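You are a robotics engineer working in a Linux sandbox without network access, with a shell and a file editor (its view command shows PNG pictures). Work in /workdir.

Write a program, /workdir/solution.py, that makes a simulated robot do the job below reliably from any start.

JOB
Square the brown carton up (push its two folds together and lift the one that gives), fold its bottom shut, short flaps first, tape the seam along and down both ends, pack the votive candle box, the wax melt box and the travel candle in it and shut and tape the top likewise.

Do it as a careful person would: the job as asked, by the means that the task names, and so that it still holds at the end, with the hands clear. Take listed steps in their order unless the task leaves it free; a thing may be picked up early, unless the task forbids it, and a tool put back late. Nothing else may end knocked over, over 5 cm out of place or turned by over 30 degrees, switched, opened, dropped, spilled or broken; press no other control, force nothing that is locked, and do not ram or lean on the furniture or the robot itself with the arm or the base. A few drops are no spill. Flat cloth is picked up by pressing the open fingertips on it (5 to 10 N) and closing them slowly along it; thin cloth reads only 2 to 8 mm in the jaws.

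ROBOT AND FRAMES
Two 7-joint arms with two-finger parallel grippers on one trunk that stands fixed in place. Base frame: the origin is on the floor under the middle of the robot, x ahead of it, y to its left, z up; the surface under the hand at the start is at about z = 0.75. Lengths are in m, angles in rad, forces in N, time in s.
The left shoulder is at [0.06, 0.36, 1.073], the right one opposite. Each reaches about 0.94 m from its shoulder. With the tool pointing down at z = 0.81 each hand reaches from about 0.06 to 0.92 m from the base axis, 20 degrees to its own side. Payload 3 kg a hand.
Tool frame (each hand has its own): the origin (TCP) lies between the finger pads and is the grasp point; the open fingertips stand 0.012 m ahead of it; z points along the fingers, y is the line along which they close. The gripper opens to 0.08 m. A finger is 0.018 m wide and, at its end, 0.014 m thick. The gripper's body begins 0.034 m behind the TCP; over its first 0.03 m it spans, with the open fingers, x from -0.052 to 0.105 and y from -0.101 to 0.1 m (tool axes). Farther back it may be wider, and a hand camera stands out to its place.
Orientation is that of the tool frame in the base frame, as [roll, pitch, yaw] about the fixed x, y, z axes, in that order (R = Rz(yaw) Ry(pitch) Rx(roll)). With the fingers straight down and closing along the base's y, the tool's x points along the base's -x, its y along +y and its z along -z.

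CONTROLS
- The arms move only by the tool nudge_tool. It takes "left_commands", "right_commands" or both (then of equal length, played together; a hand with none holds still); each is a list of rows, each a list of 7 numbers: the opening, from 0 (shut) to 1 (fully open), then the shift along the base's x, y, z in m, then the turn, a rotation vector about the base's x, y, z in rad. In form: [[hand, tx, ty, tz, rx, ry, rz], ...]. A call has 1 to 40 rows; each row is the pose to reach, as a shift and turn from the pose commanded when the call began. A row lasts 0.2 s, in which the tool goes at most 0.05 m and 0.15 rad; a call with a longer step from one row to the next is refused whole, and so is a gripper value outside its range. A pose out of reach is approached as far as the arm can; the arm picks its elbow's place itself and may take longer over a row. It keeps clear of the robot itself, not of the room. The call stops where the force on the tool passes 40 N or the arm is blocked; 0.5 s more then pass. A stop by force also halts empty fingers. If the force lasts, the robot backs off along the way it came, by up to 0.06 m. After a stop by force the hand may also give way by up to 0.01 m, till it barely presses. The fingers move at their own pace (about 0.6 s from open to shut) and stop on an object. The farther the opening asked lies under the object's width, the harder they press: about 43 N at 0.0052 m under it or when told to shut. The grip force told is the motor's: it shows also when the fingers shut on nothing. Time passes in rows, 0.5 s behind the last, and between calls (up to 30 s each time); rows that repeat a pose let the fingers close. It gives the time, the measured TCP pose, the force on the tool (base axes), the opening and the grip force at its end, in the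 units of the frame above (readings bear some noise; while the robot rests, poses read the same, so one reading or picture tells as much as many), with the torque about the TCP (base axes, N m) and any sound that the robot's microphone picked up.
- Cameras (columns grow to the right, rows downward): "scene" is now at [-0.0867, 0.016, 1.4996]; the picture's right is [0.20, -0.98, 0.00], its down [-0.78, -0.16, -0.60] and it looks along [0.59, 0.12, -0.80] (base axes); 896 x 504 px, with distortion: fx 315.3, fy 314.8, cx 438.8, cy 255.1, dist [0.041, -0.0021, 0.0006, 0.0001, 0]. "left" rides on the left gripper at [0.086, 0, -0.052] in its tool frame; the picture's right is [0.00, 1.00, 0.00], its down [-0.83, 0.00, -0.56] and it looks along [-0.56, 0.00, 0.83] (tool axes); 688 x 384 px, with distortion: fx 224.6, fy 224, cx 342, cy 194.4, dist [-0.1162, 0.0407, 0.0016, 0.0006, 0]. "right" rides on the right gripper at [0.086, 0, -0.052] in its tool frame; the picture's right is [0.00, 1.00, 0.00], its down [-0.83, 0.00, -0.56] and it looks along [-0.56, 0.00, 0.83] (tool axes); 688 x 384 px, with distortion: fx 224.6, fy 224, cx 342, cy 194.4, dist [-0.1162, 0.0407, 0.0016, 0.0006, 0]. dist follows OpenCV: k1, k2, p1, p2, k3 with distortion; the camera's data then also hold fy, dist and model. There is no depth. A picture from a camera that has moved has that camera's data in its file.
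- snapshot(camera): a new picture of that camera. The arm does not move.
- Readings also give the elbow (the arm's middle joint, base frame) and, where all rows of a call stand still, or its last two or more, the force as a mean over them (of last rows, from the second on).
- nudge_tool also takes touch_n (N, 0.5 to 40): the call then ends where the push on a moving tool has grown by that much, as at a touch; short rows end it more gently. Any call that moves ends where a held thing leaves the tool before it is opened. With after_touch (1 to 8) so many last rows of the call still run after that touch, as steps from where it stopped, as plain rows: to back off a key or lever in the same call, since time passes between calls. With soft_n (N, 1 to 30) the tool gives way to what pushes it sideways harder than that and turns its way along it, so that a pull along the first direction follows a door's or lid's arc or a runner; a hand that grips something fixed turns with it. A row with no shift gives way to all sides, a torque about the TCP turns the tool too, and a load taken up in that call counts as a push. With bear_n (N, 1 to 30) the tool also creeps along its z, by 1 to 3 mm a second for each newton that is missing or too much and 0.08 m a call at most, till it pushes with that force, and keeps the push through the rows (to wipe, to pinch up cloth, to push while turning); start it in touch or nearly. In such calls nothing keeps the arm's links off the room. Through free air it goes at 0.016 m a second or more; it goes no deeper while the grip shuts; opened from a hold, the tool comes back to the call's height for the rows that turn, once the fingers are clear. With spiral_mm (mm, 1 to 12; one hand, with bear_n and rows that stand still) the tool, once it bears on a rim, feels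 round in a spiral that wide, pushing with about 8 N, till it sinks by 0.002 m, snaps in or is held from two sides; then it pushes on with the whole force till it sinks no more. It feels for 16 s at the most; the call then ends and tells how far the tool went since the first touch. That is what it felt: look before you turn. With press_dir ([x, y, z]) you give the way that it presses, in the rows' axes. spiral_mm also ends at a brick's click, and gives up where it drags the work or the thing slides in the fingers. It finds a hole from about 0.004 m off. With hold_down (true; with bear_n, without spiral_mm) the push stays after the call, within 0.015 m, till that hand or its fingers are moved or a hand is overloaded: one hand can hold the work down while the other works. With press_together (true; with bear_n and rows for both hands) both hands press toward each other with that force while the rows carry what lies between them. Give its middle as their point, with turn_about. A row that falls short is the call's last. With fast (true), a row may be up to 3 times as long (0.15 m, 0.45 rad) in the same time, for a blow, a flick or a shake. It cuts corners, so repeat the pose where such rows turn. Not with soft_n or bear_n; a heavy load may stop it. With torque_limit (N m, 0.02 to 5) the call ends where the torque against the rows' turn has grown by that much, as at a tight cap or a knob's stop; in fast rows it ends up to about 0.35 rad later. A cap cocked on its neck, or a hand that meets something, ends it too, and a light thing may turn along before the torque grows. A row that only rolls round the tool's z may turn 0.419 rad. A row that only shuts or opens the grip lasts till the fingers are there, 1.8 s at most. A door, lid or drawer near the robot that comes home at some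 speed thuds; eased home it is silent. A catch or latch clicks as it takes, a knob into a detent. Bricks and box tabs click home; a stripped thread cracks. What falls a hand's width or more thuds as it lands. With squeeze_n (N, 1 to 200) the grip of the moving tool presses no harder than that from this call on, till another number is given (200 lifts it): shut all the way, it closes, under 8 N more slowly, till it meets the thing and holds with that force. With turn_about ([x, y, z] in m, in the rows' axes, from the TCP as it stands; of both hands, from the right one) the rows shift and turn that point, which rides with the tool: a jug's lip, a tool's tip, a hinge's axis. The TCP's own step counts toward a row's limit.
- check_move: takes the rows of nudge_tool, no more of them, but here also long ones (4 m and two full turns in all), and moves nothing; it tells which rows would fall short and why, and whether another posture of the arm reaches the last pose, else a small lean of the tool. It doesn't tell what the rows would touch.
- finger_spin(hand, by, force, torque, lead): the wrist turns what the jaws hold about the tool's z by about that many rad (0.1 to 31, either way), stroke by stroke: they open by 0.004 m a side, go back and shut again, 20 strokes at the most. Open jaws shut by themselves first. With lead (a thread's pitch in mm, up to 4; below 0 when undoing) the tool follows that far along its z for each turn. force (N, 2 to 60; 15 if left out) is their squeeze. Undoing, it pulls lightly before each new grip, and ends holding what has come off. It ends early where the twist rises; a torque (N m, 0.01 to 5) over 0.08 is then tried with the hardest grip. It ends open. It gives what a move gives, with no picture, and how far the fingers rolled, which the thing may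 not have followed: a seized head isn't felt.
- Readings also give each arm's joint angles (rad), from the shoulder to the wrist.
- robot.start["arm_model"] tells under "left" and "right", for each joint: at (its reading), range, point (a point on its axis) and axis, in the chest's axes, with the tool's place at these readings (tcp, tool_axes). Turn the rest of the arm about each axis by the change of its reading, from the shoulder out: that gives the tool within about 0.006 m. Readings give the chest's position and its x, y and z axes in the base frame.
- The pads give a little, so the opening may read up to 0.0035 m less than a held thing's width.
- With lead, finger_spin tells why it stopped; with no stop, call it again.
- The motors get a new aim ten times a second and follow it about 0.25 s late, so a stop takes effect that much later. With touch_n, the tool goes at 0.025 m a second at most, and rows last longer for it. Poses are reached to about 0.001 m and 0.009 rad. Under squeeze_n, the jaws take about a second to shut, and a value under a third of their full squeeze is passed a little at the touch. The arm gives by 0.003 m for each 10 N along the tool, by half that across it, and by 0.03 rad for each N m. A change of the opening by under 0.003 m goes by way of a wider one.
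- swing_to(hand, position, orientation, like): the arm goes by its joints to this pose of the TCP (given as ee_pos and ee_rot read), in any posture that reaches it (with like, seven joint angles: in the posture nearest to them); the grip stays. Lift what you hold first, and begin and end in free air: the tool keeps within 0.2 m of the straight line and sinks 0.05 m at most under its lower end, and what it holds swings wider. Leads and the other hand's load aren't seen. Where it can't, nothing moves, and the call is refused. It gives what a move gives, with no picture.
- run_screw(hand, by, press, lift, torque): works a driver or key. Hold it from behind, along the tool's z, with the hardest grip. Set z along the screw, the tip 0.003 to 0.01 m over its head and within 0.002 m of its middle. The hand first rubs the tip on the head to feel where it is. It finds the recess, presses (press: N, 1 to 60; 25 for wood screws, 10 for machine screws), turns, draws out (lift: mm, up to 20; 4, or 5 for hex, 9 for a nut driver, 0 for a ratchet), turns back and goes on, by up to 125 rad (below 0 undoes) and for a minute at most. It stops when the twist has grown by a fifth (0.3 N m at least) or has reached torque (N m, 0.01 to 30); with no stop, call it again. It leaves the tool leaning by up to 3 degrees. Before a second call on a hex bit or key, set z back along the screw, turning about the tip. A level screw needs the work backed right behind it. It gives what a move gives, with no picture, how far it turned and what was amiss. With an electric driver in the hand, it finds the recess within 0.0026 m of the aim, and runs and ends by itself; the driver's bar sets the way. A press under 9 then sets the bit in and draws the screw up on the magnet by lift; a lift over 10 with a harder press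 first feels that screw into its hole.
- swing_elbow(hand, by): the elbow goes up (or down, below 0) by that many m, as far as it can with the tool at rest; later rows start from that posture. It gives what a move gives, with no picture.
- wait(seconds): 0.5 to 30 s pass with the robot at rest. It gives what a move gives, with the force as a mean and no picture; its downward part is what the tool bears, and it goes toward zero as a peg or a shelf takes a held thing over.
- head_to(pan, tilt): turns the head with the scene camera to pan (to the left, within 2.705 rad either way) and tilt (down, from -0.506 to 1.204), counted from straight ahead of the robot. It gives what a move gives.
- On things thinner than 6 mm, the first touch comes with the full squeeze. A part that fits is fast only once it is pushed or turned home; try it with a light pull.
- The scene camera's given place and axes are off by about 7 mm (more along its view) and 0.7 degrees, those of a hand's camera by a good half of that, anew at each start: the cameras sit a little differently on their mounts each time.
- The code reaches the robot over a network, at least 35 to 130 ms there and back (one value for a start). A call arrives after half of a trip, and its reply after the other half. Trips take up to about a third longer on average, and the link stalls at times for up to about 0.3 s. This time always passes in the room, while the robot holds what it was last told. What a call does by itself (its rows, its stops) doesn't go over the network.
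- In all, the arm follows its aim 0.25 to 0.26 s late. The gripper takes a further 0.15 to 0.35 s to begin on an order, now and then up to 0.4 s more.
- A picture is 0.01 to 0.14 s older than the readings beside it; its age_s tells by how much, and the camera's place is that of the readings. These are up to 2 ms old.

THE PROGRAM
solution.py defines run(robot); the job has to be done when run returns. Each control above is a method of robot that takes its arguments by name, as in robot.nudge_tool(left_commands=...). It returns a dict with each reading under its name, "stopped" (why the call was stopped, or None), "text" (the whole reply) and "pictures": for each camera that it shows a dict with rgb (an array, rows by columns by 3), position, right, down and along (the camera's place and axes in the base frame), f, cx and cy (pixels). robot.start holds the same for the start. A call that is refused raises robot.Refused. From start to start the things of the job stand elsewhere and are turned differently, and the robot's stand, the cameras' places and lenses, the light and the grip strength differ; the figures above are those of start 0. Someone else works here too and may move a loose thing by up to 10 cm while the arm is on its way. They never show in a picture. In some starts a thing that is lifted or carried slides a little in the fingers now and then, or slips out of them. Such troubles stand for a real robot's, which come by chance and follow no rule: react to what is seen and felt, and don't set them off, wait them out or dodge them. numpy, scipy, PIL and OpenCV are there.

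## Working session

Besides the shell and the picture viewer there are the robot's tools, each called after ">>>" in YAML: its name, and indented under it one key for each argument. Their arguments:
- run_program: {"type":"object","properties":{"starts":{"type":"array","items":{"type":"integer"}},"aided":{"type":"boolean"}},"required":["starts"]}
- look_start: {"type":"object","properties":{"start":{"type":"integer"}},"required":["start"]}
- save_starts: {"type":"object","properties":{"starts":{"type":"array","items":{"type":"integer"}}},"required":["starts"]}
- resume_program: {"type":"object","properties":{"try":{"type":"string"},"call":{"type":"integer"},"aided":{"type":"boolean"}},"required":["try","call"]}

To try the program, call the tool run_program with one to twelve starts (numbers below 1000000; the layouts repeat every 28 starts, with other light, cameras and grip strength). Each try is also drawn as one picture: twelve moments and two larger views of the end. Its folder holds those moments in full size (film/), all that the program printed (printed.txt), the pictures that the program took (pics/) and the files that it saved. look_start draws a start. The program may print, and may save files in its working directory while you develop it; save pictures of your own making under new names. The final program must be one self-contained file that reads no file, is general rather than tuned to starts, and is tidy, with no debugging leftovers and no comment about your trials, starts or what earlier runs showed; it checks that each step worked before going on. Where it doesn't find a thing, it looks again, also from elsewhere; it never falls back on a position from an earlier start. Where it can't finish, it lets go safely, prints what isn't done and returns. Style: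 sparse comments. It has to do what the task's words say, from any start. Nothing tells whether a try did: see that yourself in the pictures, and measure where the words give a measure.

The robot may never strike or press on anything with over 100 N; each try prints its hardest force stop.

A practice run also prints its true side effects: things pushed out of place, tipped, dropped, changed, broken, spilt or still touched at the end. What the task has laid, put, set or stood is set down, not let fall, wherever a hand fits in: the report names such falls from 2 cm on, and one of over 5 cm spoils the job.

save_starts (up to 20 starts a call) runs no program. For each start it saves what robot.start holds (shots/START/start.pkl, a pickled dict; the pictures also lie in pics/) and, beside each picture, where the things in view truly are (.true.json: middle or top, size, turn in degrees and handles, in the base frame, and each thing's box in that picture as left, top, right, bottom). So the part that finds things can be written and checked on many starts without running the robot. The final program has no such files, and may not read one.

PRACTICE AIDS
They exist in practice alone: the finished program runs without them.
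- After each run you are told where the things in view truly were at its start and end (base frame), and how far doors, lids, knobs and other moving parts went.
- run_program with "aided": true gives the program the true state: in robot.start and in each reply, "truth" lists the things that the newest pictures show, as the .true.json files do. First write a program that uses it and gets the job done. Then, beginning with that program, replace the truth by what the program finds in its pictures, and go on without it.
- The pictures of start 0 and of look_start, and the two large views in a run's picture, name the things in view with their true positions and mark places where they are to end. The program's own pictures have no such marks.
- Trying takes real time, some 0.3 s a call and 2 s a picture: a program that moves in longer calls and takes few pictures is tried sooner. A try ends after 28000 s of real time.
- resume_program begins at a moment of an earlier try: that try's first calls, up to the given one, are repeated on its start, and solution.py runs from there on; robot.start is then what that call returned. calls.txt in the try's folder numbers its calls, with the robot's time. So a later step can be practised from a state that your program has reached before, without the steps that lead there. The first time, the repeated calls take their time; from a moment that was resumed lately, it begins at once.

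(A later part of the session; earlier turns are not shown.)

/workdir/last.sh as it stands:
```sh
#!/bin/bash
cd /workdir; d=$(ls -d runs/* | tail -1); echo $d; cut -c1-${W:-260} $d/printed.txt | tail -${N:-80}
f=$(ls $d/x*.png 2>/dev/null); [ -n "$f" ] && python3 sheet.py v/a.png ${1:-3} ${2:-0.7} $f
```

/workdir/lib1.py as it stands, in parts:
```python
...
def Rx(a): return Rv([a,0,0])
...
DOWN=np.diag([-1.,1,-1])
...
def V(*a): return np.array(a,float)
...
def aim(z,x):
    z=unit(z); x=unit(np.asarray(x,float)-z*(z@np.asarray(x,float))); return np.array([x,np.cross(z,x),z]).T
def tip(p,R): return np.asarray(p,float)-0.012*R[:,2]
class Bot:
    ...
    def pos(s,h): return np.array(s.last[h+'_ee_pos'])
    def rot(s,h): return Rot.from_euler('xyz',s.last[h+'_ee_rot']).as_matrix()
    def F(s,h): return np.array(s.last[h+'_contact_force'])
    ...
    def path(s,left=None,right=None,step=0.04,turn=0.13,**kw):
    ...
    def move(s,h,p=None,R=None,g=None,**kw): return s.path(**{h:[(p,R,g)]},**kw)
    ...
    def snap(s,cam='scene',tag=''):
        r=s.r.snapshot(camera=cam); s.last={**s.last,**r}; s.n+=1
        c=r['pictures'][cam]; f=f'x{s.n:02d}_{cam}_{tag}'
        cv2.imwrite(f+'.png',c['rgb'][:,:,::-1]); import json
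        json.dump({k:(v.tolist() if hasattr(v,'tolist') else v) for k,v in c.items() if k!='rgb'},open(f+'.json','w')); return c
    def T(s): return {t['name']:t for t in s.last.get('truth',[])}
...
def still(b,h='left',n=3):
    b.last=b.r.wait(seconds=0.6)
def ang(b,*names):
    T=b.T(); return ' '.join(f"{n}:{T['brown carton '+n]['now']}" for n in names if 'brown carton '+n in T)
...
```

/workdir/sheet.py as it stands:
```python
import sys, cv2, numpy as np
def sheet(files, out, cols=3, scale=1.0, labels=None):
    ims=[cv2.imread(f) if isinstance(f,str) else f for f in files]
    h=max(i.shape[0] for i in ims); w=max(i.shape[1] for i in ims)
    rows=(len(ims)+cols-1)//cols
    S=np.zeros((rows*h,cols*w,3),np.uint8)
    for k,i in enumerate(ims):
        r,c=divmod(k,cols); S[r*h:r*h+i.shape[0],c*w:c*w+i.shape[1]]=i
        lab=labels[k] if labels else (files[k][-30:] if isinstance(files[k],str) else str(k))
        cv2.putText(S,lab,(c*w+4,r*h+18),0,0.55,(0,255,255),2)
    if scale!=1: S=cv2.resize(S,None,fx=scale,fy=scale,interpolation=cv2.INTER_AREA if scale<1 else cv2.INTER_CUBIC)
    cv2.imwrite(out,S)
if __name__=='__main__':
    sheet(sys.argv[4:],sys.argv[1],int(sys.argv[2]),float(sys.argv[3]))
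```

>>> resume_program:
  try: "015_start37"
  call: 7
  aided: true

```text
start 37: the program ran to its end; ended at 79 s after 43 calls; force stops 1, the hardest at 53 N; side effects: pa gun is still touched; picture: runs/016_start37/film.png
truly, at the start (base frame, m): brown carton middle [0.44, 0.16, 0.752], turned -90.0 degrees; votive candle box middle [0.43, 0.395, 0.77], turned 58.0 degrees; brown carton inside top [0.398, 0.16, 0.823], turned -90.0 degrees; wax melt box middle [0.338, 0.453, 0.764], turned 93.0 degrees; travel candle middle [0.626, 0.402, 0.77], turned 110.0 degrees; brown carton back wall middle [0.44, 0.02, 0.761], turned to 178.0 degrees (shut 90.0, open 0.0); brown carton back top flap middle [0.524, 0.02, 0.761], turned to 0.0 degrees (shut 90.0, open 0.0); brown carton front top flap middle [0.524, 0.16, 0.752], turned to 0.0 degrees (shut 90.0, open 0.0); brown carton left wall middle [0.44, 0.19, 0.758], turned to 2.0 degrees (shut 90.0, open 0.0); brown carton left top flap middle [0.52, 0.19, 0.758], turned to 0.0 degrees (shut 90.0, open 0.0); brown carton back bottom flap middle [0.356, 0.02, 0.761], turned to 0.0 degrees (shut 90.0, open 0.0); brown carton front bottom flap middle [0.356, 0.16, 0.752], turned to 0.0 degrees (shut 90.0, open 0.0); brown carton left bottom flap middle [0.36, 0.19, 0.758], turned to 0.0 degrees (shut 90.0, open 0.0); carton leaflet middle [0.769, 0.09, 0.883], turned -90.0 degrees; red tape gun middle [0.459, -0.213, 0.779], turned 5.0 degrees
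truly, at the end (base frame, m): brown carton middle [0.44, 0.16, 0.752], turned -90.0 degrees; votive candle box middle [0.43, 0.395, 0.77], turned 58.0 degrees; brown carton inside top [0.398, 0.16, 0.823], turned -90.0 degrees; wax melt box middle [0.338, 0.453, 0.764], turned 93.0 degrees; travel candle middle [0.626, 0.402, 0.77], turned 110.0 degrees; red tape gun middle [0.341, 0.186, 0.939], turned -6.0 degrees; brown carton left wall middle [0.44, 0.19, 0.758], turned to 2.0 degrees (shut 90.0, open 0.0); brown carton left top flap middle [0.52, 0.19, 0.758], turned to 0.0 degrees (shut 90.0, open 0.0); brown carton left bottom flap middle [0.36, 0.19, 0.758], turned to 0.4 degrees (shut 90.0, open 0.0); brown carton front top flap middle [0.524, 0.16, 0.752], turned to 0.1 degrees (shut 90.0, open 0.0); brown carton front bottom flap middle [0.356, 0.16, 0.752], turned to -0.0 degrees (shut 90.0, open 0.0); brown carton back bottom flap middle [0.356, 0.02, 0.761], turned to 0.0 degrees (shut 90.0, open 0.0); brown carton back wall middle [0.44, 0.02, 0.761], turned to 178.0 degrees (shut 90.0, open 0.0); brown carton back top flap middle [0.524, 0.02, 0.761], turned to 0.0 degrees (shut 90.0, open 0.0); carton leaflet middle [0.769, 0.09, 0.883], turned -90.0 degrees
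truly, parts that move: brown carton back wall turns from 90 (shut) to 0 (open) degrees: 178 at the start, 178 to 178 on the way, 178 at the end; brown carton back top flap turns from 90 (shut) to 0 (open) degrees: 0 at the start, 0 to 0 on the way, 0 at the end; brown carton front top flap turns from 90 (shut) to 0 (open) degrees: 0 at the start, 0 to 0.1 on the way, 0.1 at the end; brown carton left wall turns from 90 (shut) to 0 (open) degrees: 2 at the start, 2 to 2 on the way, 2 at the end; brown carton left top flap turns from 90 (shut) to 0 (open) degrees: 0 at the start, 0 to 0 on the way, 0 at the end; brown carton back bottom flap turns from 90 (shut) to 0 (open) degrees: 0 at the start, 0 to 0 on the way, 0 at the end; brown carton front bottom flap turns from 90 (shut) to 0 (open) degrees: 0 at the start, 0 to 0.2 on the way, -0 at the end; brown carton left bottom flap turns from 90 (shut) to 0 (open) degrees: 0 at the start, 0 to 0.4 on the way, 0.4 at the end
] [-0.07, 0.24, -0.2] 0.022
drag [0.3603 0.1777 0.9414] [ 0.7  0.6 -4.5] [-0.01, 0.16, 0.0] 0.022
drag [0.3353 0.1777 0.9411] [ 0.3  0.3 -3.1] [0.02, 0.14, -0.03] 0.022
up [0.3251 0.1778 0.9662] [ 0.1  0.5 -4.3] [0.01, 0.19, 0.04] 0.022
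{'name': 'brown carton', 'centre': [0.44, 0.16, 0.752], 'size': [0.2, 0.096, 0.004], 'yaw': -90.0, 'tilt': 0, 'foot_top_z': [0.75, 0.753]}
{'name': 'red tape gun', 'centre': [0.355, 0.176, 0.95], 'size': [0.307, 0.125, 0.058], 'yaw': 9.0, 'tilt': 95, 'foot_top_z': [0.784, 1.116], 'handles': [[0.293, 0.169, 1.022]]}
  STOP right in row 3 (right hand): the force on the tool changed by as much as  0.012 0.0 [0.33   0.1918 0.8856] [ 0.7 -0.8 -3.1]
touch [0.3306 0.1906 0.8859] [ 0.6  0.5 -3.5] [-0.01, 0.19, -0.03] 0.022
press [0.3299 0.1915 0.8817] [-0.4  0.3  3. ] [-0.17, -0.71, -0.03] 0.022
drag [0.3052 0.1909 0.8813] [ 0.3 -0.2  2.2] [-0.14, -0.79, 0.03] 0.022
drag [0.2799 0.1907 0.8812] [1.5 0.1 2.8] [-0.12, -0.83, 0.03] 0.022
drag [0.2548 0.1905 0.8811] [ 0.9 -0.9  3.2] [-0.17, -0.78, 0.01] 0.022
up [0.245  0.1905 0.9047] [-0.4  0.1 -4.1] [-0.02, 0.23, -0.03] 0.022
{'name': 'brown carton', 'centre': [0.44, 0.16, 0.752], 'size': [0.2, 0.096, 0.004], 'yaw': -90.0, 'tilt': 0, 'foot_top_z': [0.75, 0.753]}
{'name': 'red tape gun', 'centre': [0.279, 0.186, 0.905], 'size': [0.307, 0.125, 0.058], 'yaw': -3.0, 'tilt': 89, 'foot_top_z': [0.774, 1.037], 'handles': [[0.189, 0.19, 0.937]]}
  STOP right in row 11 (left hand): the force on the tool passed its limit at 53 0.096 0.38 [0.3998 0.19   0.9426] [-2.9 -0.6 -3.7]
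  TEXT ['the left forearm leant on something, up to 39 N']
  STOP right in row 2 (right hand): the force on the tool changed by as much as  0.097 0.38 [0.3995 0.1908 0.9426] [-1.3  0.1 -1.6]
touch [0.3994 0.1908 0.9427] [-1.7 -0.8  0.6] [0.04, 0.0, 0.01] 0.022
press [0.3989 0.1915 0.942 ] [-1.6 -1.4 14.5] [-0.14, -0.15, -0.04] 0.022
drag [0.3763 0.1914 0.9414] [ 1.6  0.5 12.4] [0.03, -0.67, 0.03] 0.022
drag [0.3512 0.1917 0.9415] [ 1.9 -0.1 12.4] [0.02, -0.72, 0.01] 0.022
drag [0.3262 0.1918 0.9414] [ 0.5 -0.1 12.4] [-0.02, -0.66, 0.06] 0.022
up [0.3143 0.1899 0.9595] [ 0.3  0.  -3.9] [0.0, 0.16, -0.01] 0.022
{'name': 'brown carton', 'centre': [0.44, 0.16, 0.752], 'size': [0.2, 0.096, 0.004], 'yaw': -90.0, 'tilt': 0, 'foot_top_z': [0.75, 0.754]}
{'name': 'red tape gun', 'centre': [0.341, 0.186, 0.939], 'size': [0.307, 0.125, 0.058], 'yaw': -6.0, 'tilt': 87, 'foot_top_z': [0.772, 1.106], 'handles': [[0.291, 0.189, 1.02]]}
```

```bash
cd /workdir; N=1 ./last.sh 2 1.0
```

```text
runs/016_start37
{'name': 'red tape gun', 'centre': [0.341, 0.186, 0.939], 'size': [0.307, 0.125, 0.058], 'yaw': -6.0, 'tilt': 87, 'foot_top_z': [0.772, 1.106], 'handles': [[0.291, 0.189, 1.02]]}
```

View /workdir/v/a.png

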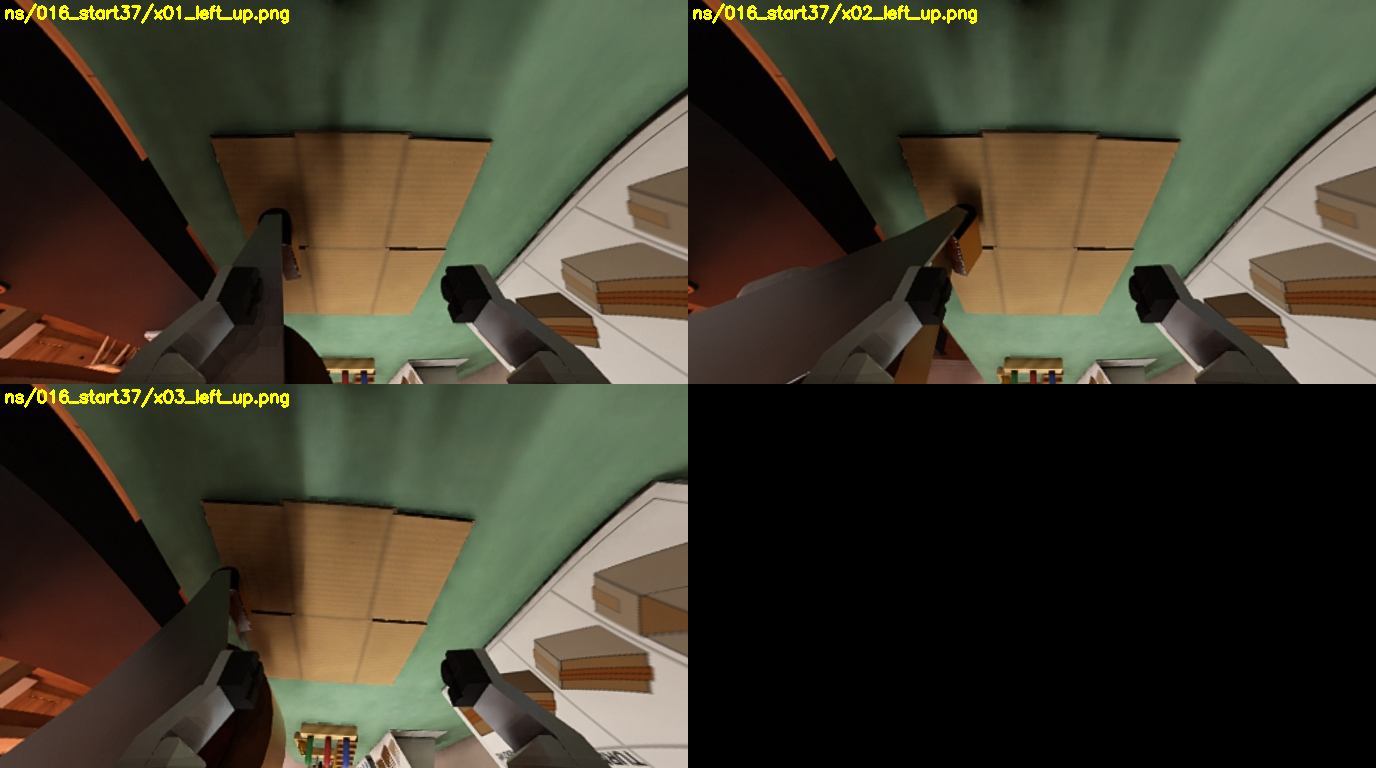

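```bash
cd /workdir; cat lib1.py > solution.py; cat >> solution.py <<'E'
def run(robot):
    b=Bot(robot); b.g['left']=b.g['right']=0.7
    b.snap('scene')
    def s(t): print(t,b.pos('right')[1:],b.pos('left')[1:],b.F('right'),b.last['right_torque'],b.F('left'),ang(b,'left wall','right wall'),b.T().get('brown carton',{}).get('centre'),b.T().get('brown carton',{}).get('tilt'))
    s('start')
    for k in range(2):
        b.last=robot.wait(seconds=15); s('held')
    for k in range(5):
        b.move('right',b.p['right']+[0,-0.001,-0.007],step=0.003); still(b); s('down')
        if b.F('right')[2]>7: break
    b.path(left=[(b.p['left']+[0,0.02,0.01],),([0.44,0.36,0.85],),([0.44,0.38,1.0],)],step=0.02); still(b); s('left off')
    b.snap('scene')
    t=b.T()['brown carton left wall']['now']*D; p0=b.p['right'].copy(); t0=t
    for a in (90,100,110):
        ts=np.linspace(t,a*D,5)[1:]; t=a*D
        b.path(right=[(p0+0.14*V(0,np.cos(t0)-np.cos(u),np.sin(u)-np.sin(t0)),) for u in ts],step=0.01); still(b); s(f'top {a}')
    b.snap('scene')
E
```

```text
(no output)
```

>>> resume_program:
  try: "012_start9"
  call: 32
  aided: true

```text
start 9: the program ran to its end; ended at 92 s after 17 calls; force stops 0; side effects: pa carton right is still touched; picture: runs/017_start9/film.png
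truly, at the start (base frame, m): brown carton middle [0.44, 0.16, 0.752], turned -90.0 degrees; votive candle box middle [0.43, 0.395, 0.77], turned 58.0 degrees; brown carton inside top [0.398, 0.16, 0.823], turned -90.0 degrees; wax melt box middle [0.338, 0.453, 0.764], turned 93.0 degrees; travel candle middle [0.626, 0.402, 0.77], turned 110.0 degrees; brown carton back wall middle [0.44, 0.02, 0.761], turned to 178.0 degrees (shut 90.0, open 0.0); brown carton back top flap middle [0.524, 0.02, 0.761], turned to 0.0 degrees (shut 90.0, open 0.0); brown carton front top flap middle [0.524, 0.16, 0.752], turned to 0.0 degrees (shut 90.0, open 0.0); brown carton left wall middle [0.44, 0.19, 0.758], turned to 2.0 degrees (shut 90.0, open 0.0); brown carton left top flap middle [0.52, 0.19, 0.758], turned to 0.0 degrees (shut 90.0, open 0.0); brown carton back bottom flap middle [0.356, 0.02, 0.761], turned to 0.0 degrees (shut 90.0, open 0.0); brown carton front bottom flap middle [0.356, 0.16, 0.752], turned to 0.0 degrees (shut 90.0, open 0.0); brown carton left bottom flap middle [0.36, 0.19, 0.758], turned to 0.0 degrees (shut 90.0, open 0.0); carton leaflet middle [0.769, 0.09, 0.883], turned -90.0 degrees; red tape gun middle [0.459, -0.213, 0.779], turned 5.0 degrees
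truly, at the end (base frame, m): brown carton middle [0.438, 0.282, 0.752], turned -90.0 degrees; votive candle box middle [0.431, 0.434, 0.77], turned 53.0 degrees; wax melt box middle [0.338, 0.453, 0.764], turned 93.0 degrees; travel candle middle [0.626, 0.402, 0.77], turned 110.0 degrees; brown carton right wall middle [0.438, 0.142, 0.811], turned to 56.7 degrees (shut 90.0, open 0.0); brown carton right top flap middle [0.518, 0.143, 0.811], turned to -0.0 degrees (shut 90.0, open 0.0); brown carton back wall middle [0.438, 0.205, 0.873], turned to 123.3 degrees (shut 90.0, open 0.0); brown carton right bottom flap middle [0.358, 0.142, 0.811], turned to -0.0 degrees (shut 90.0, open 0.0); brown carton back top flap middle [0.522, 0.206, 0.873], turned to 0.0 degrees (shut 90.0, open 0.0); brown carton back bottom flap middle [0.354, 0.205, 0.873], turned to 0.0 degrees (shut 90.0, open 0.0); brown carton left wall middle [0.437, 0.345, 0.813], turned to 56.7 degrees (shut 90.0, open 0.0); brown carton left top flap middle [0.517, 0.346, 0.813], turned to 0.0 degrees (shut 90.0, open 0.0); brown carton left bottom flap middle [0.358, 0.345, 0.813], turned to 0.0 degrees (shut 90.0, open 0.0); brown carton front top flap middle [0.521, 0.282, 0.752], turned to 0.1 degrees (shut 90.0, open 0.0); brown carton front bottom flap middle [0.354, 0.282, 0.752], turned to 0.3 degrees (shut 90.0, open 0.0); red tape gun middle [0.459, -0.213, 0.779], turned 5.0 degrees
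truly, parts that move: brown carton back wall turns from 90 (shut) to 0 (open) degrees: 178 at the start, 90.1 to 178 on the way, 123.3 at the end; brown carton back top flap turns from 90 (shut) to 0 (open) degrees: 0 at the start, 0 to 0 on the way, 0 at the end; brown carton front top flap turns from 90 (shut) to 0 (open) degrees: 0 at the start, 0 to 0.1 on the way, 0.1 at the end; brown carton left wall turns from 90 (shut) to 0 (open) degrees: 2 at the start, 2 to 89.9 on the way, 56.7 at the end; brown carton left top flap turns from 90 (shut) to 0 (open) degrees: 0 at the start, 0 to 0 on the way, 0 at the end; brown carton back bottom flap turns from 90 (shut) to 0 (open) degrees: 0 at the start, 0 to 0 on the way, 0 at the end; brown carton front bottom flap turns from 90 (shut) to 0 (open) degrees: 0 at the start, 0 to 0.3 on the way, 0.3 at the end; brown carton left bottom flap turns from 90 (shut) to 0 (open) degrees: 0 at the start, 0 to 0 on the way, 0 at the end
start [0.0379 0.8962] [0.3131 0.768 ] [-0.4 -9.4  5.5] [0.01, 0.02, 0.08] [-0.8 14.8 10.5] left wall:82.1 right wall:82.1 [0.439, 0.169, 0.752] 0
held [0.0383 0.8961] [0.3128 0.7675] [-0.6 -8.6  4.5] [0.01, 0.02, 0.04] [ 0.1 12.4  9.6] left wall:83.1 right wall:83.0 [0.44, 0.167, 0.752] 0
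held [0.0387 0.8961] [0.3128 0.7669] [-0.2 -6.5  4.5] [0.02, 0.06, 0.07] [ 0.2 11.9  8.5] left wall:83.7 right wall:83.7 [0.439, 0.166, 0.752] 0
down [0.0389 0.8877] [0.311  0.7642] [ 0.4 -2.9  2.3] [0.03, -0.02, 0.0] [-0.2  4.7  3.4] left wall:86.7 right wall:86.7 [0.439, 0.159, 0.752] 0
down [0.0397 0.8875] [0.3111 0.7642] [-2.  -3.8 13.2] [0.15, 0.09, -0.05] [0.4 5.4 2.1] left wall:87.0 right wall:87.0 [0.439, 0.159, 0.752] 0
left off [0.0404 0.8876] [0.3756 0.9952] [-2.4 -2.  13. ] [0.12, 0.12, 0.02] [-0.4  0.1 -0.1] left wall:87.2 right wall:87.2 [0.439, 0.159, 0.752] 0
top 90 [0.047  0.8875] [0.3756 0.9952] [-2.7 -2.3 12.7] [0.05, 0.44, 0.0] [ 0.1 -0.3  0.6] left wall:89.9 right wall:89.9 [0.439, 0.16, 0.752] 0
top 100 [0.0694 0.8794] [0.3756 0.9951] [-0.3 -0.8 -0.9] [0.0, 0.06, -0.03] [ 0.7 -0.2 -0.3] left wall:59.3 right wall:59.3 [0.438, 0.253, 0.752] 0
top 110 [0.0936 0.8732] [0.3756 0.9951] [ 0.3 -0.5 -0.8] [0.0, 0.03, -0.02] [ 0.3 -0.4 -0.6] left wall:56.7 right wall:56.7 [0.438, 0.282, 0.752] 0
```

```bash
cd /workdir; N=30 ./last.sh 3 0.7
```

```text
runs/017_start9
start [0.0379 0.8962] [0.3131 0.768 ] [-0.4 -9.4  5.5] [0.01, 0.02, 0.08] [-0.8 14.8 10.5] left wall:82.1 right wall:82.1 [0.439, 0.169, 0.752] 0
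held [0.0383 0.8961] [0.3128 0.7675] [-0.6 -8.6  4.5] [0.01, 0.02, 0.04] [ 0.1 12.4  9.6] left wall:83.1 right wall:83.0 [0.44, 0.167, 0.752] 0
held [0.0387 0.8961] [0.3128 0.7669] [-0.2 -6.5  4.5] [0.02, 0.06, 0.07] [ 0.2 11.9  8.5] left wall:83.7 right wall:83.7 [0.439, 0.166, 0.752] 0
down [0.0389 0.8877] [0.311  0.7642] [ 0.4 -2.9  2.3] [0.03, -0.02, 0.0] [-0.2  4.7  3.4] left wall:86.7 right wall:86.7 [0.439, 0.159, 0.752] 0
down [0.0397 0.8875] [0.3111 0.7642] [-2.  -3.8 13.2] [0.15, 0.09, -0.05] [0.4 5.4 2.1] left wall:87.0 right wall:87.0 [0.439, 0.159, 0.752] 0
left off [0.0404 0.8876] [0.3756 0.9952] [-2.4 -2.  13. ] [0.12, 0.12, 0.02] [-0.4  0.1 -0.1] left wall:87.2 right wall:87.2 [0.439, 0.159, 0.752] 0
top 90 [0.047  0.8875] [0.3756 0.9952] [-2.7 -2.3 12.7] [0.05, 0.44, 0.0] [ 0.1 -0.3  0.6] left wall:89.9 right wall:89.9 [0.439, 0.16, 0.752] 0
top 100 [0.0694 0.8794] [0.3756 0.9951] [-0.3 -0.8 -0.9] [0.0, 0.06, -0.03] [ 0.7 -0.2 -0.3] left wall:59.3 right wall:59.3 [0.438, 0.253, 0.752] 0
top 110 [0.0936 0.8732] [0.3756 0.9951] [ 0.3 -0.5 -0.8] [0.0, 0.03, -0.02] [ 0.3 -0.4 -0.6] left wall:56.7 right wall:56.7 [0.438, 0.282, 0.752] 0
```

View /workdir/v/a.png

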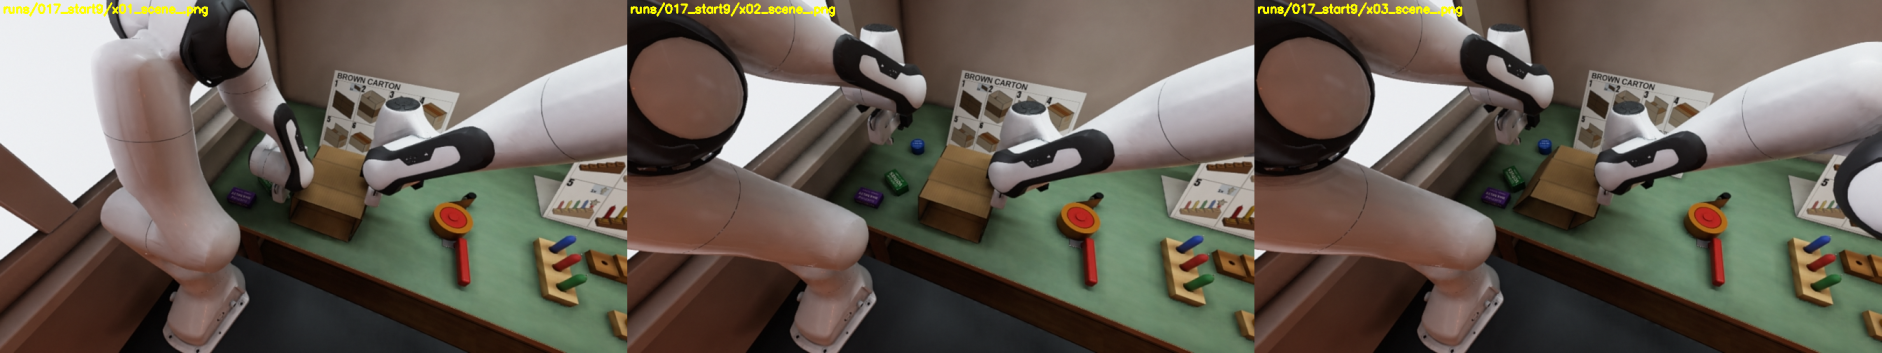

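```bash
cd /workdir; sed -n 32,50p runs/017*/calls.txt; cat lib1.py > solution.py; cat >> solution.py <<'E'
def run(robot):
    b=Bot(robot); b.g['left']=b.g['right']=0.7
    b.snap('scene')
    def s(t): print(t,b.pos('right')[1:],b.F('right'),b.last['right_torque'],ang(b,'left wall'),b.T().get('brown carton',{}).get('centre'),b.T().get('brown carton',{}).get('tilt'))
    s('start')
    b.move('right',b.p['right']-[0,0,0.002]); 
    for k in range(5):
        b.move('right',b.p['right']+[0,0.002,0],step=0.001); still(b); s('on')
    for k in range(4):
        b.last=robot.wait(seconds=30); s('held')
    b.move('right',b.p['right']+[0,0,0.01],step=0.001); still(b); s('up')
    b.move('right',b.p['right']+[0,-0.05,0.02],step=0.002); still(b); s('off')
    for k in range(2):
        b.last=robot.wait(seconds=20); s('free')
E
```

```text
32 42.8 s wait
33 42.9 s snapshot
34 58.6 s wait
35 74.2 s wait
36 75.4 s nudge_tool
37 76.6 s wait
38 77.8 s nudge_tool
39 79.0 s wait
40 82.4 s nudge_tool
41 83.6 s wait
42 83.6 s snapshot
43 85.1 s nudge_tool
44 86.3 s wait
45 87.7 s nudge_tool
46 88.9 s wait
47 90.3 s nudge_tool
48 91.5 s wait
49 91.5 s snapshot
```

>>> resume_program:
  try: "017_start9"
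  call: 44
  aided: true

```text
start 9: the program ran to its end; ended at 273 s after 22 calls; force stops 0; side effects: none; picture: runs/018_start9/film.png
truly, at the start (base frame, m): brown carton middle [0.44, 0.16, 0.752], turned -90.0 degrees; votive candle box middle [0.43, 0.395, 0.77], turned 58.0 degrees; brown carton inside top [0.398, 0.16, 0.823], turned -90.0 degrees; wax melt box middle [0.338, 0.453, 0.764], turned 93.0 degrees; travel candle middle [0.626, 0.402, 0.77], turned 110.0 degrees; brown carton back wall middle [0.44, 0.02, 0.761], turned to 178.0 degrees (shut 90.0, open 0.0); brown carton back top flap middle [0.524, 0.02, 0.761], turned to 0.0 degrees (shut 90.0, open 0.0); brown carton front top flap middle [0.524, 0.16, 0.752], turned to 0.0 degrees (shut 90.0, open 0.0); brown carton left wall middle [0.44, 0.19, 0.758], turned to 2.0 degrees (shut 90.0, open 0.0); brown carton left top flap middle [0.52, 0.19, 0.758], turned to 0.0 degrees (shut 90.0, open 0.0); brown carton back bottom flap middle [0.356, 0.02, 0.761], turned to 0.0 degrees (shut 90.0, open 0.0); brown carton front bottom flap middle [0.356, 0.16, 0.752], turned to 0.0 degrees (shut 90.0, open 0.0); brown carton left bottom flap middle [0.36, 0.19, 0.758], turned to 0.0 degrees (shut 90.0, open 0.0); carton leaflet middle [0.769, 0.09, 0.883], turned -90.0 degrees; red tape gun middle [0.459, -0.213, 0.779], turned 5.0 degrees
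truly, at the end (base frame, m): brown carton middle [0.439, 0.248, 0.752], turned -90.0 degrees; votive candle box middle [0.43, 0.401, 0.77], turned 57.0 degrees; brown carton inside top [0.397, 0.248, 0.823], turned -90.0 degrees; wax melt box middle [0.338, 0.453, 0.764], turned 93.0 degrees; travel candle middle [0.626, 0.402, 0.77], turned 110.0 degrees; brown carton right wall middle [0.439, 0.096, 0.8], turned to 43.3 degrees (shut 90.0, open 0.0); brown carton back wall middle [0.439, 0.146, 0.852], turned to 136.7 degrees (shut 90.0, open 0.0); brown carton right bottom flap middle [0.359, 0.096, 0.8], turned to -0.0 degrees (shut 90.0, open 0.0); brown carton right top flap middle [0.519, 0.096, 0.8], turned to -0.0 degrees (shut 90.0, open 0.0); brown carton back bottom flap middle [0.355, 0.146, 0.852], turned to 0.0 degrees (shut 90.0, open 0.0); brown carton back top flap middle [0.523, 0.147, 0.852], turned to 0.0 degrees (shut 90.0, open 0.0); brown carton left wall middle [0.439, 0.299, 0.803], turned to 43.3 degrees (shut 90.0, open 0.0); brown carton left top flap middle [0.519, 0.299, 0.803], turned to 0.0 degrees (shut 90.0, open 0.0); brown carton left bottom flap middle [0.359, 0.298, 0.803], turned to 0.0 degrees (shut 90.0, open 0.0); red tape gun middle [0.459, -0.213, 0.779], turned 5.0 degrees; brown carton front top flap middle [0.523, 0.248, 0.752], turned to 0.1 degrees (shut 90.0, open 0.0)
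truly, parts that move: brown carton back wall turns from 90 (shut) to 0 (open) degrees: 178 at the start, 90.3 to 178 on the way, 136.7 at the end; brown carton back top flap turns from 90 (shut) to 0 (open) degrees: 0 at the start, 0 to 0 on the way, 0 at the end; brown carton front top flap turns from 90 (shut) to 0 (open) degrees: 0 at the start, 0 to 0.1 on the way, 0.1 at the end; brown carton left wall turns from 90 (shut) to 0 (open) degrees: 2 at the start, 2 to 89.7 on the way, 43.3 at the end; brown carton left top flap turns from 90 (shut) to 0 (open) degrees: 0 at the start, 0 to 0 on the way, 0 at the end; brown carton back bottom flap turns from 90 (shut) to 0 (open) degrees: 0 at the start, 0 to 0 on the way, 0 at the end; brown carton front bottom flap turns from 90 (shut) to 0 (open) degrees: 0 at the start, 0 to 0.1 on the way, 0.1 at the end; brown carton left bottom flap turns from 90 (shut) to 0 (open) degrees: 0 at the start, 0 to 0 on the way, 0 at the end
start [0.0467 0.8878] [-1.2 -2.3 14.1] [0.06, 0.13, 0.06] left wall:89.6 [0.439, 0.16, 0.752] 0
on [0.0471 0.8794] [ 0.  -0.4 -0.6] [-0.02, 0.0, 0.01] left wall:56.1 [0.439, 0.237, 0.752] 0
on [0.0493 0.8791] [-0.7 -0.6  0.5] [-0.03, -0.02, 0.06] left wall:52.9 [0.439, 0.243, 0.752] 0
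on [0.0516 0.8794] [-0.3 -0.5 -0.2] [0.0, 0.0, -0.02] left wall:53.2 [0.439, 0.244, 0.752] 0
on [0.0539 0.8792] [-0.3 -0.3 -0.5] [-0.01, 0.0, -0.01] left wall:53.4 [0.439, 0.246, 0.752] 0
on [0.0559 0.8793] [-0.2  0.2  0.3] [-0.01, 0.01, 0.01] left wall:53.6 [0.439, 0.248, 0.752] 0
held [0.0559 0.8793] [ 0.3 -1.6 -0.3] [0.01, -0.01, 0.04] left wall:53.6 [0.439, 0.248, 0.752] 0
held [0.056  0.8793] [ 0.2 -0.7 -0.6] [-0.02, 0.02, -0.02] left wall:53.5 [0.439, 0.248, 0.752] 0
held [0.0559 0.8793] [-0.3 -0.5 -0.1] [0.02, 0.03, 0.02] left wall:53.4 [0.439, 0.248, 0.752] 0
held [0.056  0.8793] [ 0.7 -0.8  0.1] [-0.03, -0.02, -0.02] left wall:53.4 [0.439, 0.248, 0.752] 0
up [0.0561 0.8885] [-0.2 -0.8  0.8] [0.01, 0.01, -0.01] left wall:43.3 [0.439, 0.248, 0.752] 0
off [0.0059 0.9087] [-0.8  0.1 -0.5] [0.01, 0.02, -0.01] left wall:43.3 [0.439, 0.248, 0.752] 0
free [0.0059 0.9088] [-0.1  0.6 -0.2] [0.0, -0.01, 0.01] left wall:43.3 [0.439, 0.248, 0.752] 0
free [0.0059 0.9088] [ 0.7 -0.2  0. ] [0.0, 0.01, 0.02] left wall:43.3 [0.439, 0.248, 0.752] 0
```

```bash
cd /workdir; cat lib1.py > solution.py; cat >> solution.py <<'E'
def run(robot):
    b=Bot(robot); b.g['left']=b.g['right']=0.7
    b.snap('scene')
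    def s(t): print(t,b.pos('left')[1:],b.F('left'),ang(b,'left wall','back wall'),b.T().get('brown carton',{}).get('centre'),b.T().get('brown carton',{}).get('tilt'))
    s('start')
    b.path(left=[([0.44,0.2,0.98],),([0.44,0.2,0.915],)])
    b.move('left',[0.44,0.2,0.89],touch_n=8,step=0.003); b.move('left',b.p['left']-[0,0,0.002],step=0.001); still(b); s('on')
    b.path(right=[(b.p['right']+[0,-0.01,0.01],),(b.p['right']+[0,-0.15,0.05],)],step=0.02); b.snap('scene'); s('alone')
    t=b.T()['brown carton left wall']['now']*D; p0=b.p['left'].copy(); t0=t
    def go(a,dz=0):
        nonlocal t
        ts=np.linspace(t,a*D,5)[1:]; t=a*D
        b.path(left=[(p0+0.14*V(0,np.cos(t0)-np.cos(u),np.sin(u)-np.sin(t0))+[0,0,dz],) for u in ts],step=0.01); still(b); s(f'top {a}')
    for a in (90,95,100,110,120,130): go(a)
    b.snap('scene')
    for a in (120,110,100,90,80,70,60): go(a)
    b.move('left',b.p['left']+[0,0,0.03],step=0.003); still(b); s('free')
E
```

```text
(no output)
```

>>> resume_program:
  try: "017_start9"
  call: 41
  aided: true

```text
start 9: the program ran to its end; ended at 131 s after 36 calls; force stops 0; side effects: none; picture: runs/019_start9/film.png
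truly, at the start (base frame, m): brown carton middle [0.44, 0.16, 0.752], turned -90.0 degrees; votive candle box middle [0.43, 0.395, 0.77], turned 58.0 degrees; brown carton inside top [0.398, 0.16, 0.823], turned -90.0 degrees; wax melt box middle [0.338, 0.453, 0.764], turned 93.0 degrees; travel candle middle [0.626, 0.402, 0.77], turned 110.0 degrees; brown carton back wall middle [0.44, 0.02, 0.761], turned to 178.0 degrees (shut 90.0, open 0.0); brown carton back top flap middle [0.524, 0.02, 0.761], turned to 0.0 degrees (shut 90.0, open 0.0); brown carton front top flap middle [0.524, 0.16, 0.752], turned to 0.0 degrees (shut 90.0, open 0.0); brown carton left wall middle [0.44, 0.19, 0.758], turned to 2.0 degrees (shut 90.0, open 0.0); brown carton left top flap middle [0.52, 0.19, 0.758], turned to 0.0 degrees (shut 90.0, open 0.0); brown carton back bottom flap middle [0.356, 0.02, 0.761], turned to 0.0 degrees (shut 90.0, open 0.0); brown carton front bottom flap middle [0.356, 0.16, 0.752], turned to 0.0 degrees (shut 90.0, open 0.0); brown carton left bottom flap middle [0.36, 0.19, 0.758], turned to 0.0 degrees (shut 90.0, open 0.0); carton leaflet middle [0.769, 0.09, 0.883], turned -90.0 degrees; red tape gun middle [0.459, -0.213, 0.779], turned 5.0 degrees
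truly, at the end (base frame, m): brown carton middle [0.438, 0.225, 0.752], turned -90.0 degrees; votive candle box middle [0.43, 0.395, 0.77], turned 58.0 degrees; brown carton inside top [0.396, 0.225, 0.823], turned -90.0 degrees; wax melt box middle [0.338, 0.453, 0.764], turned 93.0 degrees; travel candle middle [0.626, 0.402, 0.77], turned 110.0 degrees; brown carton back wall middle [0.439, 0.121, 0.849], turned to 138.2 degrees (shut 90.0, open 0.0); brown carton left wall middle [0.438, 0.274, 0.802], turned to 41.8 degrees (shut 90.0, open 0.0); brown carton back top flap middle [0.523, 0.121, 0.849], turned to 0.0 degrees (shut 90.0, open 0.0); brown carton back bottom flap middle [0.355, 0.121, 0.849], turned to 0.0 degrees (shut 90.0, open 0.0); brown carton left top flap middle [0.518, 0.275, 0.802], turned to 0.0 degrees (shut 90.0, open 0.0); brown carton left bottom flap middle [0.358, 0.274, 0.802], turned to 0.0 degrees (shut 90.0, open 0.0); red tape gun middle [0.459, -0.213, 0.779], turned 5.0 degrees; brown carton right wall middle [0.439, 0.072, 0.799], turned to 41.8 degrees (shut 90.0, open 0.0); brown carton front top flap middle [0.522, 0.225, 0.752], turned to 0.1 degrees (shut 90.0, open 0.0); brown carton front bottom flap middle [0.355, 0.225, 0.752], turned to 0.1 degrees (shut 90.0, open 0.0); brown carton right top flap middle [0.519, 0.072, 0.799], turned to -0.0 degrees (shut 90.0, open 0.0)
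truly, parts that move: brown carton back wall turns from 90 (shut) to 0 (open) degrees: 178 at the start, 92.9 to 178 on the way, 138.2 at the end; brown carton back top flap turns from 90 (shut) to 0 (open) degrees: 0 at the start, 0 to 0 on the way, 0 at the end; brown carton front top flap turns from 90 (shut) to 0 (open) degrees: 0 at the start, 0 to 0.1 on the way, 0.1 at the end; brown carton left wall turns from 90 (shut) to 0 (open) degrees: 2 at the start, 2 to 87.1 on the way, 41.8 at the end; brown carton left top flap turns from 90 (shut) to 0 (open) degrees: 0 at the start, 0 to 0 on the way, 0 at the end; brown carton back bottom flap turns from 90 (shut) to 0 (open) degrees: 0 at the start, 0 to 0 on the way, 0 at the end; brown carton front bottom flap turns from 90 (shut) to 0 (open) degrees: 0 at the start, 0 to 0.1 on the way, 0.1 at the end; brown carton left bottom flap turns from 90 (shut) to 0 (open) degrees: 0 at the start, 0 to 0 on the way, 0 at the end
start [0.3756 0.9952] [-0.2  0.1  0.2] left wall:87.1 back wall:92.9 [0.439, 0.16, 0.752] 0
  STOP left in row 5 (left hand): the force on the tool changed by as much as w 0.019 0.0 [0.4398 0.1998 0.9089] [-0.4 -0.1 -0.5]
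on [0.1999 0.9071] [-0.5  0.4 -0.8] left wall:41.8 back wall:138.2 [0.438, 0.225, 0.752] 0
alone [0.2   0.907] [ 0.2  0.2 -0.8] left wall:41.8 back wall:138.2 [0.438, 0.225, 0.752] 0
top 90 [0.3049 0.954 ] [ 0.5  0.1 -0.1] left wall:41.8 back wall:138.2 [0.438, 0.225, 0.752] 0
top 95 [0.318  0.9531] [-0.2 -0.7  0.7] left wall:41.8 back wall:138.2 [0.438, 0.225, 0.752] 0
top 100 [0.3293 0.9514] [-0.3 -0.3  0.2] left wall:41.8 back wall:138.2 [0.438, 0.225, 0.752] 0
top 110 [0.353  0.9457] [-0.5 -0.6 -0.5] left wall:41.8 back wall:138.2 [0.438, 0.225, 0.752] 0
top 120 [0.3748 0.9343] [-0.3  0.8  0.5] left wall:41.8 back wall:138.2 [0.438, 0.225, 0.752] 0
top 130 [0.3946 0.9204] [-0.6 -0.2 -0.8] left wall:41.8 back wall:138.2 [0.438, 0.225, 0.752] 0
top 120 [0.3753 0.9339] [-0.2 -0.4 -0.5] left wall:41.8 back wall:138.2 [0.438, 0.225, 0.752] 0
top 110 [0.3527 0.9452] [-0.4  0.7 -0.2] left wall:41.8 back wall:138.2 [0.438, 0.225, 0.752] 0
top 100 [0.3295 0.9518] [0. 0. 0.] left wall:41.8 back wall:138.2 [0.438, 0.225, 0.752] 0
top 90 [0.3051 0.9542] [-0.3  0.  -0.5] left wall:41.8 back wall:138.2 [0.438, 0.225, 0.752] 0
top 80 [0.2804 0.9518] [ 0. -1.  1.] left wall:41.8 back wall:138.2 [0.438, 0.225, 0.752] 0
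top 70 [0.2565 0.9453] [ 0.9 -0.1  0.2] left wall:41.8 back wall:138.2 [0.438, 0.225, 0.752] 0
top 60 [0.2357 0.9351] [-0.9  0.   0.3] left wall:41.8 back wall:138.2 [0.438, 0.225, 0.752] 0
free [0.2354 0.9652] [ 0.1 -0.4  1. ] left wall:41.8 back wall:138.2 [0.438, 0.225, 0.752] 0
```

```bash
cd /workdir; sed -n '/^def run/,$p' runs/011*/solution.py; cut -c1-200 runs/011*/printed.txt
```

```text
def run(robot):
    b=Bot(robot)
    x=0.44; yl=0.26; yr=-0.08
    RL=aim([0,0,-1],[0,1,0]); RR=aim([0,0,-1],[0,-1,0])
    pl=tip([x,yl+0.016,0.7515],RL); pr=tip([x,yr-0.018,0.7515],RR)
    b.move('left',[0.44,0.3,1.0])
    b.path(left=[(pl+[0,0,0.1],RL,0.7)],right=[(pr+[0,0,0.1],RR,0.7)])
    b.path(left=[(pl+[0,0,0.02],),(pl,)],right=[(pr+[0,0,0.02],),(pr,)],step=0.02); q(b)
    b.move('right',pr+[0,0.012,0],step=0.005)
    b.snap('scene')
    def s(t): print(t,b.pos('right')[1:],b.pos('left')[1:],b.F('right'),b.F('left'),ang(b,'left wall'))
    for i in range(8):
        f=b.F('left')[1]
        if f>26: break
        d=min(0.004,(29-f)*0.0003)
        b.path(left=[(b.p['left']-[0,d,0],)],right=[(b.p['right']+[0,d,0],)],step=0.002); still(b)
    s('push')
    p0=b.p['right'].copy(); l0=b.p['left'].copy()
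    for a in (3,6,10,15,25,45):
        rel=np.interp(a,[0,6,15,25],[0,0.001,0.005,0.007])
        b.path(left=[(l0+[0,rel,0],)],right=[(p0+[0,-rel+0.14*(1-np.cos(a*D)),0.14*np.sin(a*D)-0.006*a/45],)],step=0.004); still(b)
        s(f'arc {a}')
    b.snap('scene'); q(b)
    for k in range(3):
        b.move('right',b.p['right']+[0,-0.015,0],step=0.005); still(b); s('back')
    b.snap('scene')
    b.last=robot.wait(seconds=10); s('10s')
   qL [ 0.2   0.34  0.01  2.71 -0.04  0.1  -1.32] [0.24 0.32 1.34] qR [ 0.53  0.43  0.06  2.49 -0.1   0.23 -0.9 ] [ 0.24 -0.25  1.33]
push [-0.0837  0.7634] [0.2731 0.7644] [ -0.6 -26.    4.9] [-0.8 27.2  3.2] left wall:2.0
arc 3 [-0.084   0.7682] [0.2727 0.7639] [  0.5 -25.2  -0.6] [-1.7 23.8  2.8] left wall:3.6
arc 6 [-0.0832  0.7753] [0.2729 0.7639] [  0.2 -22.1   0.5] [ 1.3 22.7  2. ] left wall:6.6
arc 10 [-0.0818  0.7853] [0.2729 0.7637] [ -1.4 -18.6   1.3] [-0.5 18.1  2.8] left wall:10.8
arc 15 [-0.0797  0.796 ] [0.2739 0.7637] [  0.1 -14.2   1.4] [-0.9 12.9  1.7] left wall:15.4
arc 25 [-0.071   0.8196] [0.2743 0.7636] [-0.8 -8.9  2.1] [0.4 9.  1.2] left wall:25.6
arc 45 [-0.0434  0.8584] [0.275  0.7632] [-0.1 -8.2  5.5] [ 0.2 11.1 -0.8] left wall:46.3
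   qL [ 0.21  0.34 -0.    2.71 -0.05  0.1  -1.3 ] [0.24 0.32 1.34] qR [ 0.56  0.23  0.12  2.42 -0.05  0.5  -0.85] [ 0.18 -0.27  1.36]
back [-0.056   0.8561] [0.2717 0.7635] [ 0.2 -1.7  0.5] [ 0.7  1.2 -0.4] left wall:38.2
back [-0.0697  0.8568] [0.2713 0.7636] [0.1 0.5 0.7] [ 0.6 -0.1  0.2] left wall:14.5
back [-0.085   0.8575] [0.2713 0.7636] [ 0.8  0.  -0.5] [-0.1  0.1 -1. ] left wall:14.5
10s [-0.085   0.8575] [0.2714 0.7636] [ 0.7  0.9 -0.8] [ 0.4 -0.1 -0.5] left wall:14.5
```

```bash
cd /workdir; cat >> lib1.py <<'E'
def square(b,x=0.44,yl=0.26,yr=-0.08,top=160):
    RL=aim([0,0,-1],[0,1,0]); RR=Rx(9*D)@DOWN
    def K(y,z,R=RR): return V(x,y,z)-R@V(0,-0.04,0.012)
    pl=tip([x,yl+0.016,0.7515],RL); pr=K(yr-0.008,0.7537)
    b.move('left',[0.44,0.3,1.0])
    b.path(left=[(pl+[0,0,0.1],RL,0.7),(pl+[0,0,0.02],),(pl,)],right=[(pr+[0,0,0.1],RR,1),(pr+[0,0,0.02],),(pr,)],step=0.03)
    b.path(left=[(pl-[0,0.006,0],)],right=[(pr+[0,0.008,0],)],step=0.004)
    b.snap('scene')
    def s(t): print(t,b.pos('right')[1:],b.pos('left')[1:],b.F('right'),b.F('left'),ang(b,'back wall'),b.T().get('brown carton',{}).get('centre'),b.T().get('brown carton',{}).get('tilt'))
    for i in range(8):
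        f=b.F('left')[1]
        if f>26: break
        d=min(0.004,(29-f)*0.0003)
        b.path(left=[(b.p['left']-[0,d,0],)],right=[(b.p['right']+[0,d,0],)],step=0.002)
    s('push')
    yC=(b.pos('right')+b.rot('right')@V(0,-0.04,0.012))[1]; pre_r=b.p['right'][1]-b.pos('right')[1]; pre_l=b.pos('left')[1]-b.p['left'][1]
    print(yC,pre_r,pre_l,b.pos('left')[1]-0.009-yC)
    W=b.pos('left')[1]-0.009-yC-0.14
    def at(a):
        t=a*D; k=np.interp(a,[0,6,15,25,45],[1,0.87,0.4,0.2,0.1]); yA=yC+W+0.14*np.cos(t)
        dl=np.interp(a,[2,60,75],[0.009,0.011,0.0125+0.004])
        r=K(yC-0.004*np.sin(t)+k*pre_r,0.758+0.14*np.sin(t)-dl)
        l=V(x,yA+max(0.009+0.004*np.sin(t),0.052-0.05/np.tan(t)+0.004/np.sin(t))-k*pre_l,0.7635)
        return l,r
    a0=2
    for a in (10,25,45,60,70,80):
        A=np.linspace(a0,a,5)[1:]; a0=a
        b.path(left=[(at(u)[0],) for u in A],right=[(at(u)[1],) for u in A],step=0.006); s(f'arc {a}')
    b.snap('scene')
    b.path(left=[(b.p['left']+[0,0.02,0.01],),([0.44,0.33,0.85],),([0.44,0.38,1.0],)],step=0.03); s('left off')
    return s
E
cat lib1.py > solution.py; cat >> solution.py <<'E'
def run(robot):
    b=Bot(robot); s=square(b)
    t=(180-b.T()['brown carton back wall']['now'])*D; p0=b.p['right'].copy(); t0=t
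    def go(a,dz=0):
        nonlocal t
        ts=np.linspace(t,a*D,5)[1:]; t=a*D
        b.path(right=[(p0+0.14*V(0,np.cos(t0)-np.cos(u),np.sin(u)-np.sin(t0))+[0,0,dz],) for u in ts],step=0.01); s(f'top {a}')
    for a in (90,95,100,110,120,135,150): go(a)
    b.snap('scene')
    for a in (135,120,110,100,90,80,70,60): go(a)
    b.move('right',b.p['right']+[0,-0.02,0.03],step=0.003); still(b); s('free')
E
```

```text
(no output)
```

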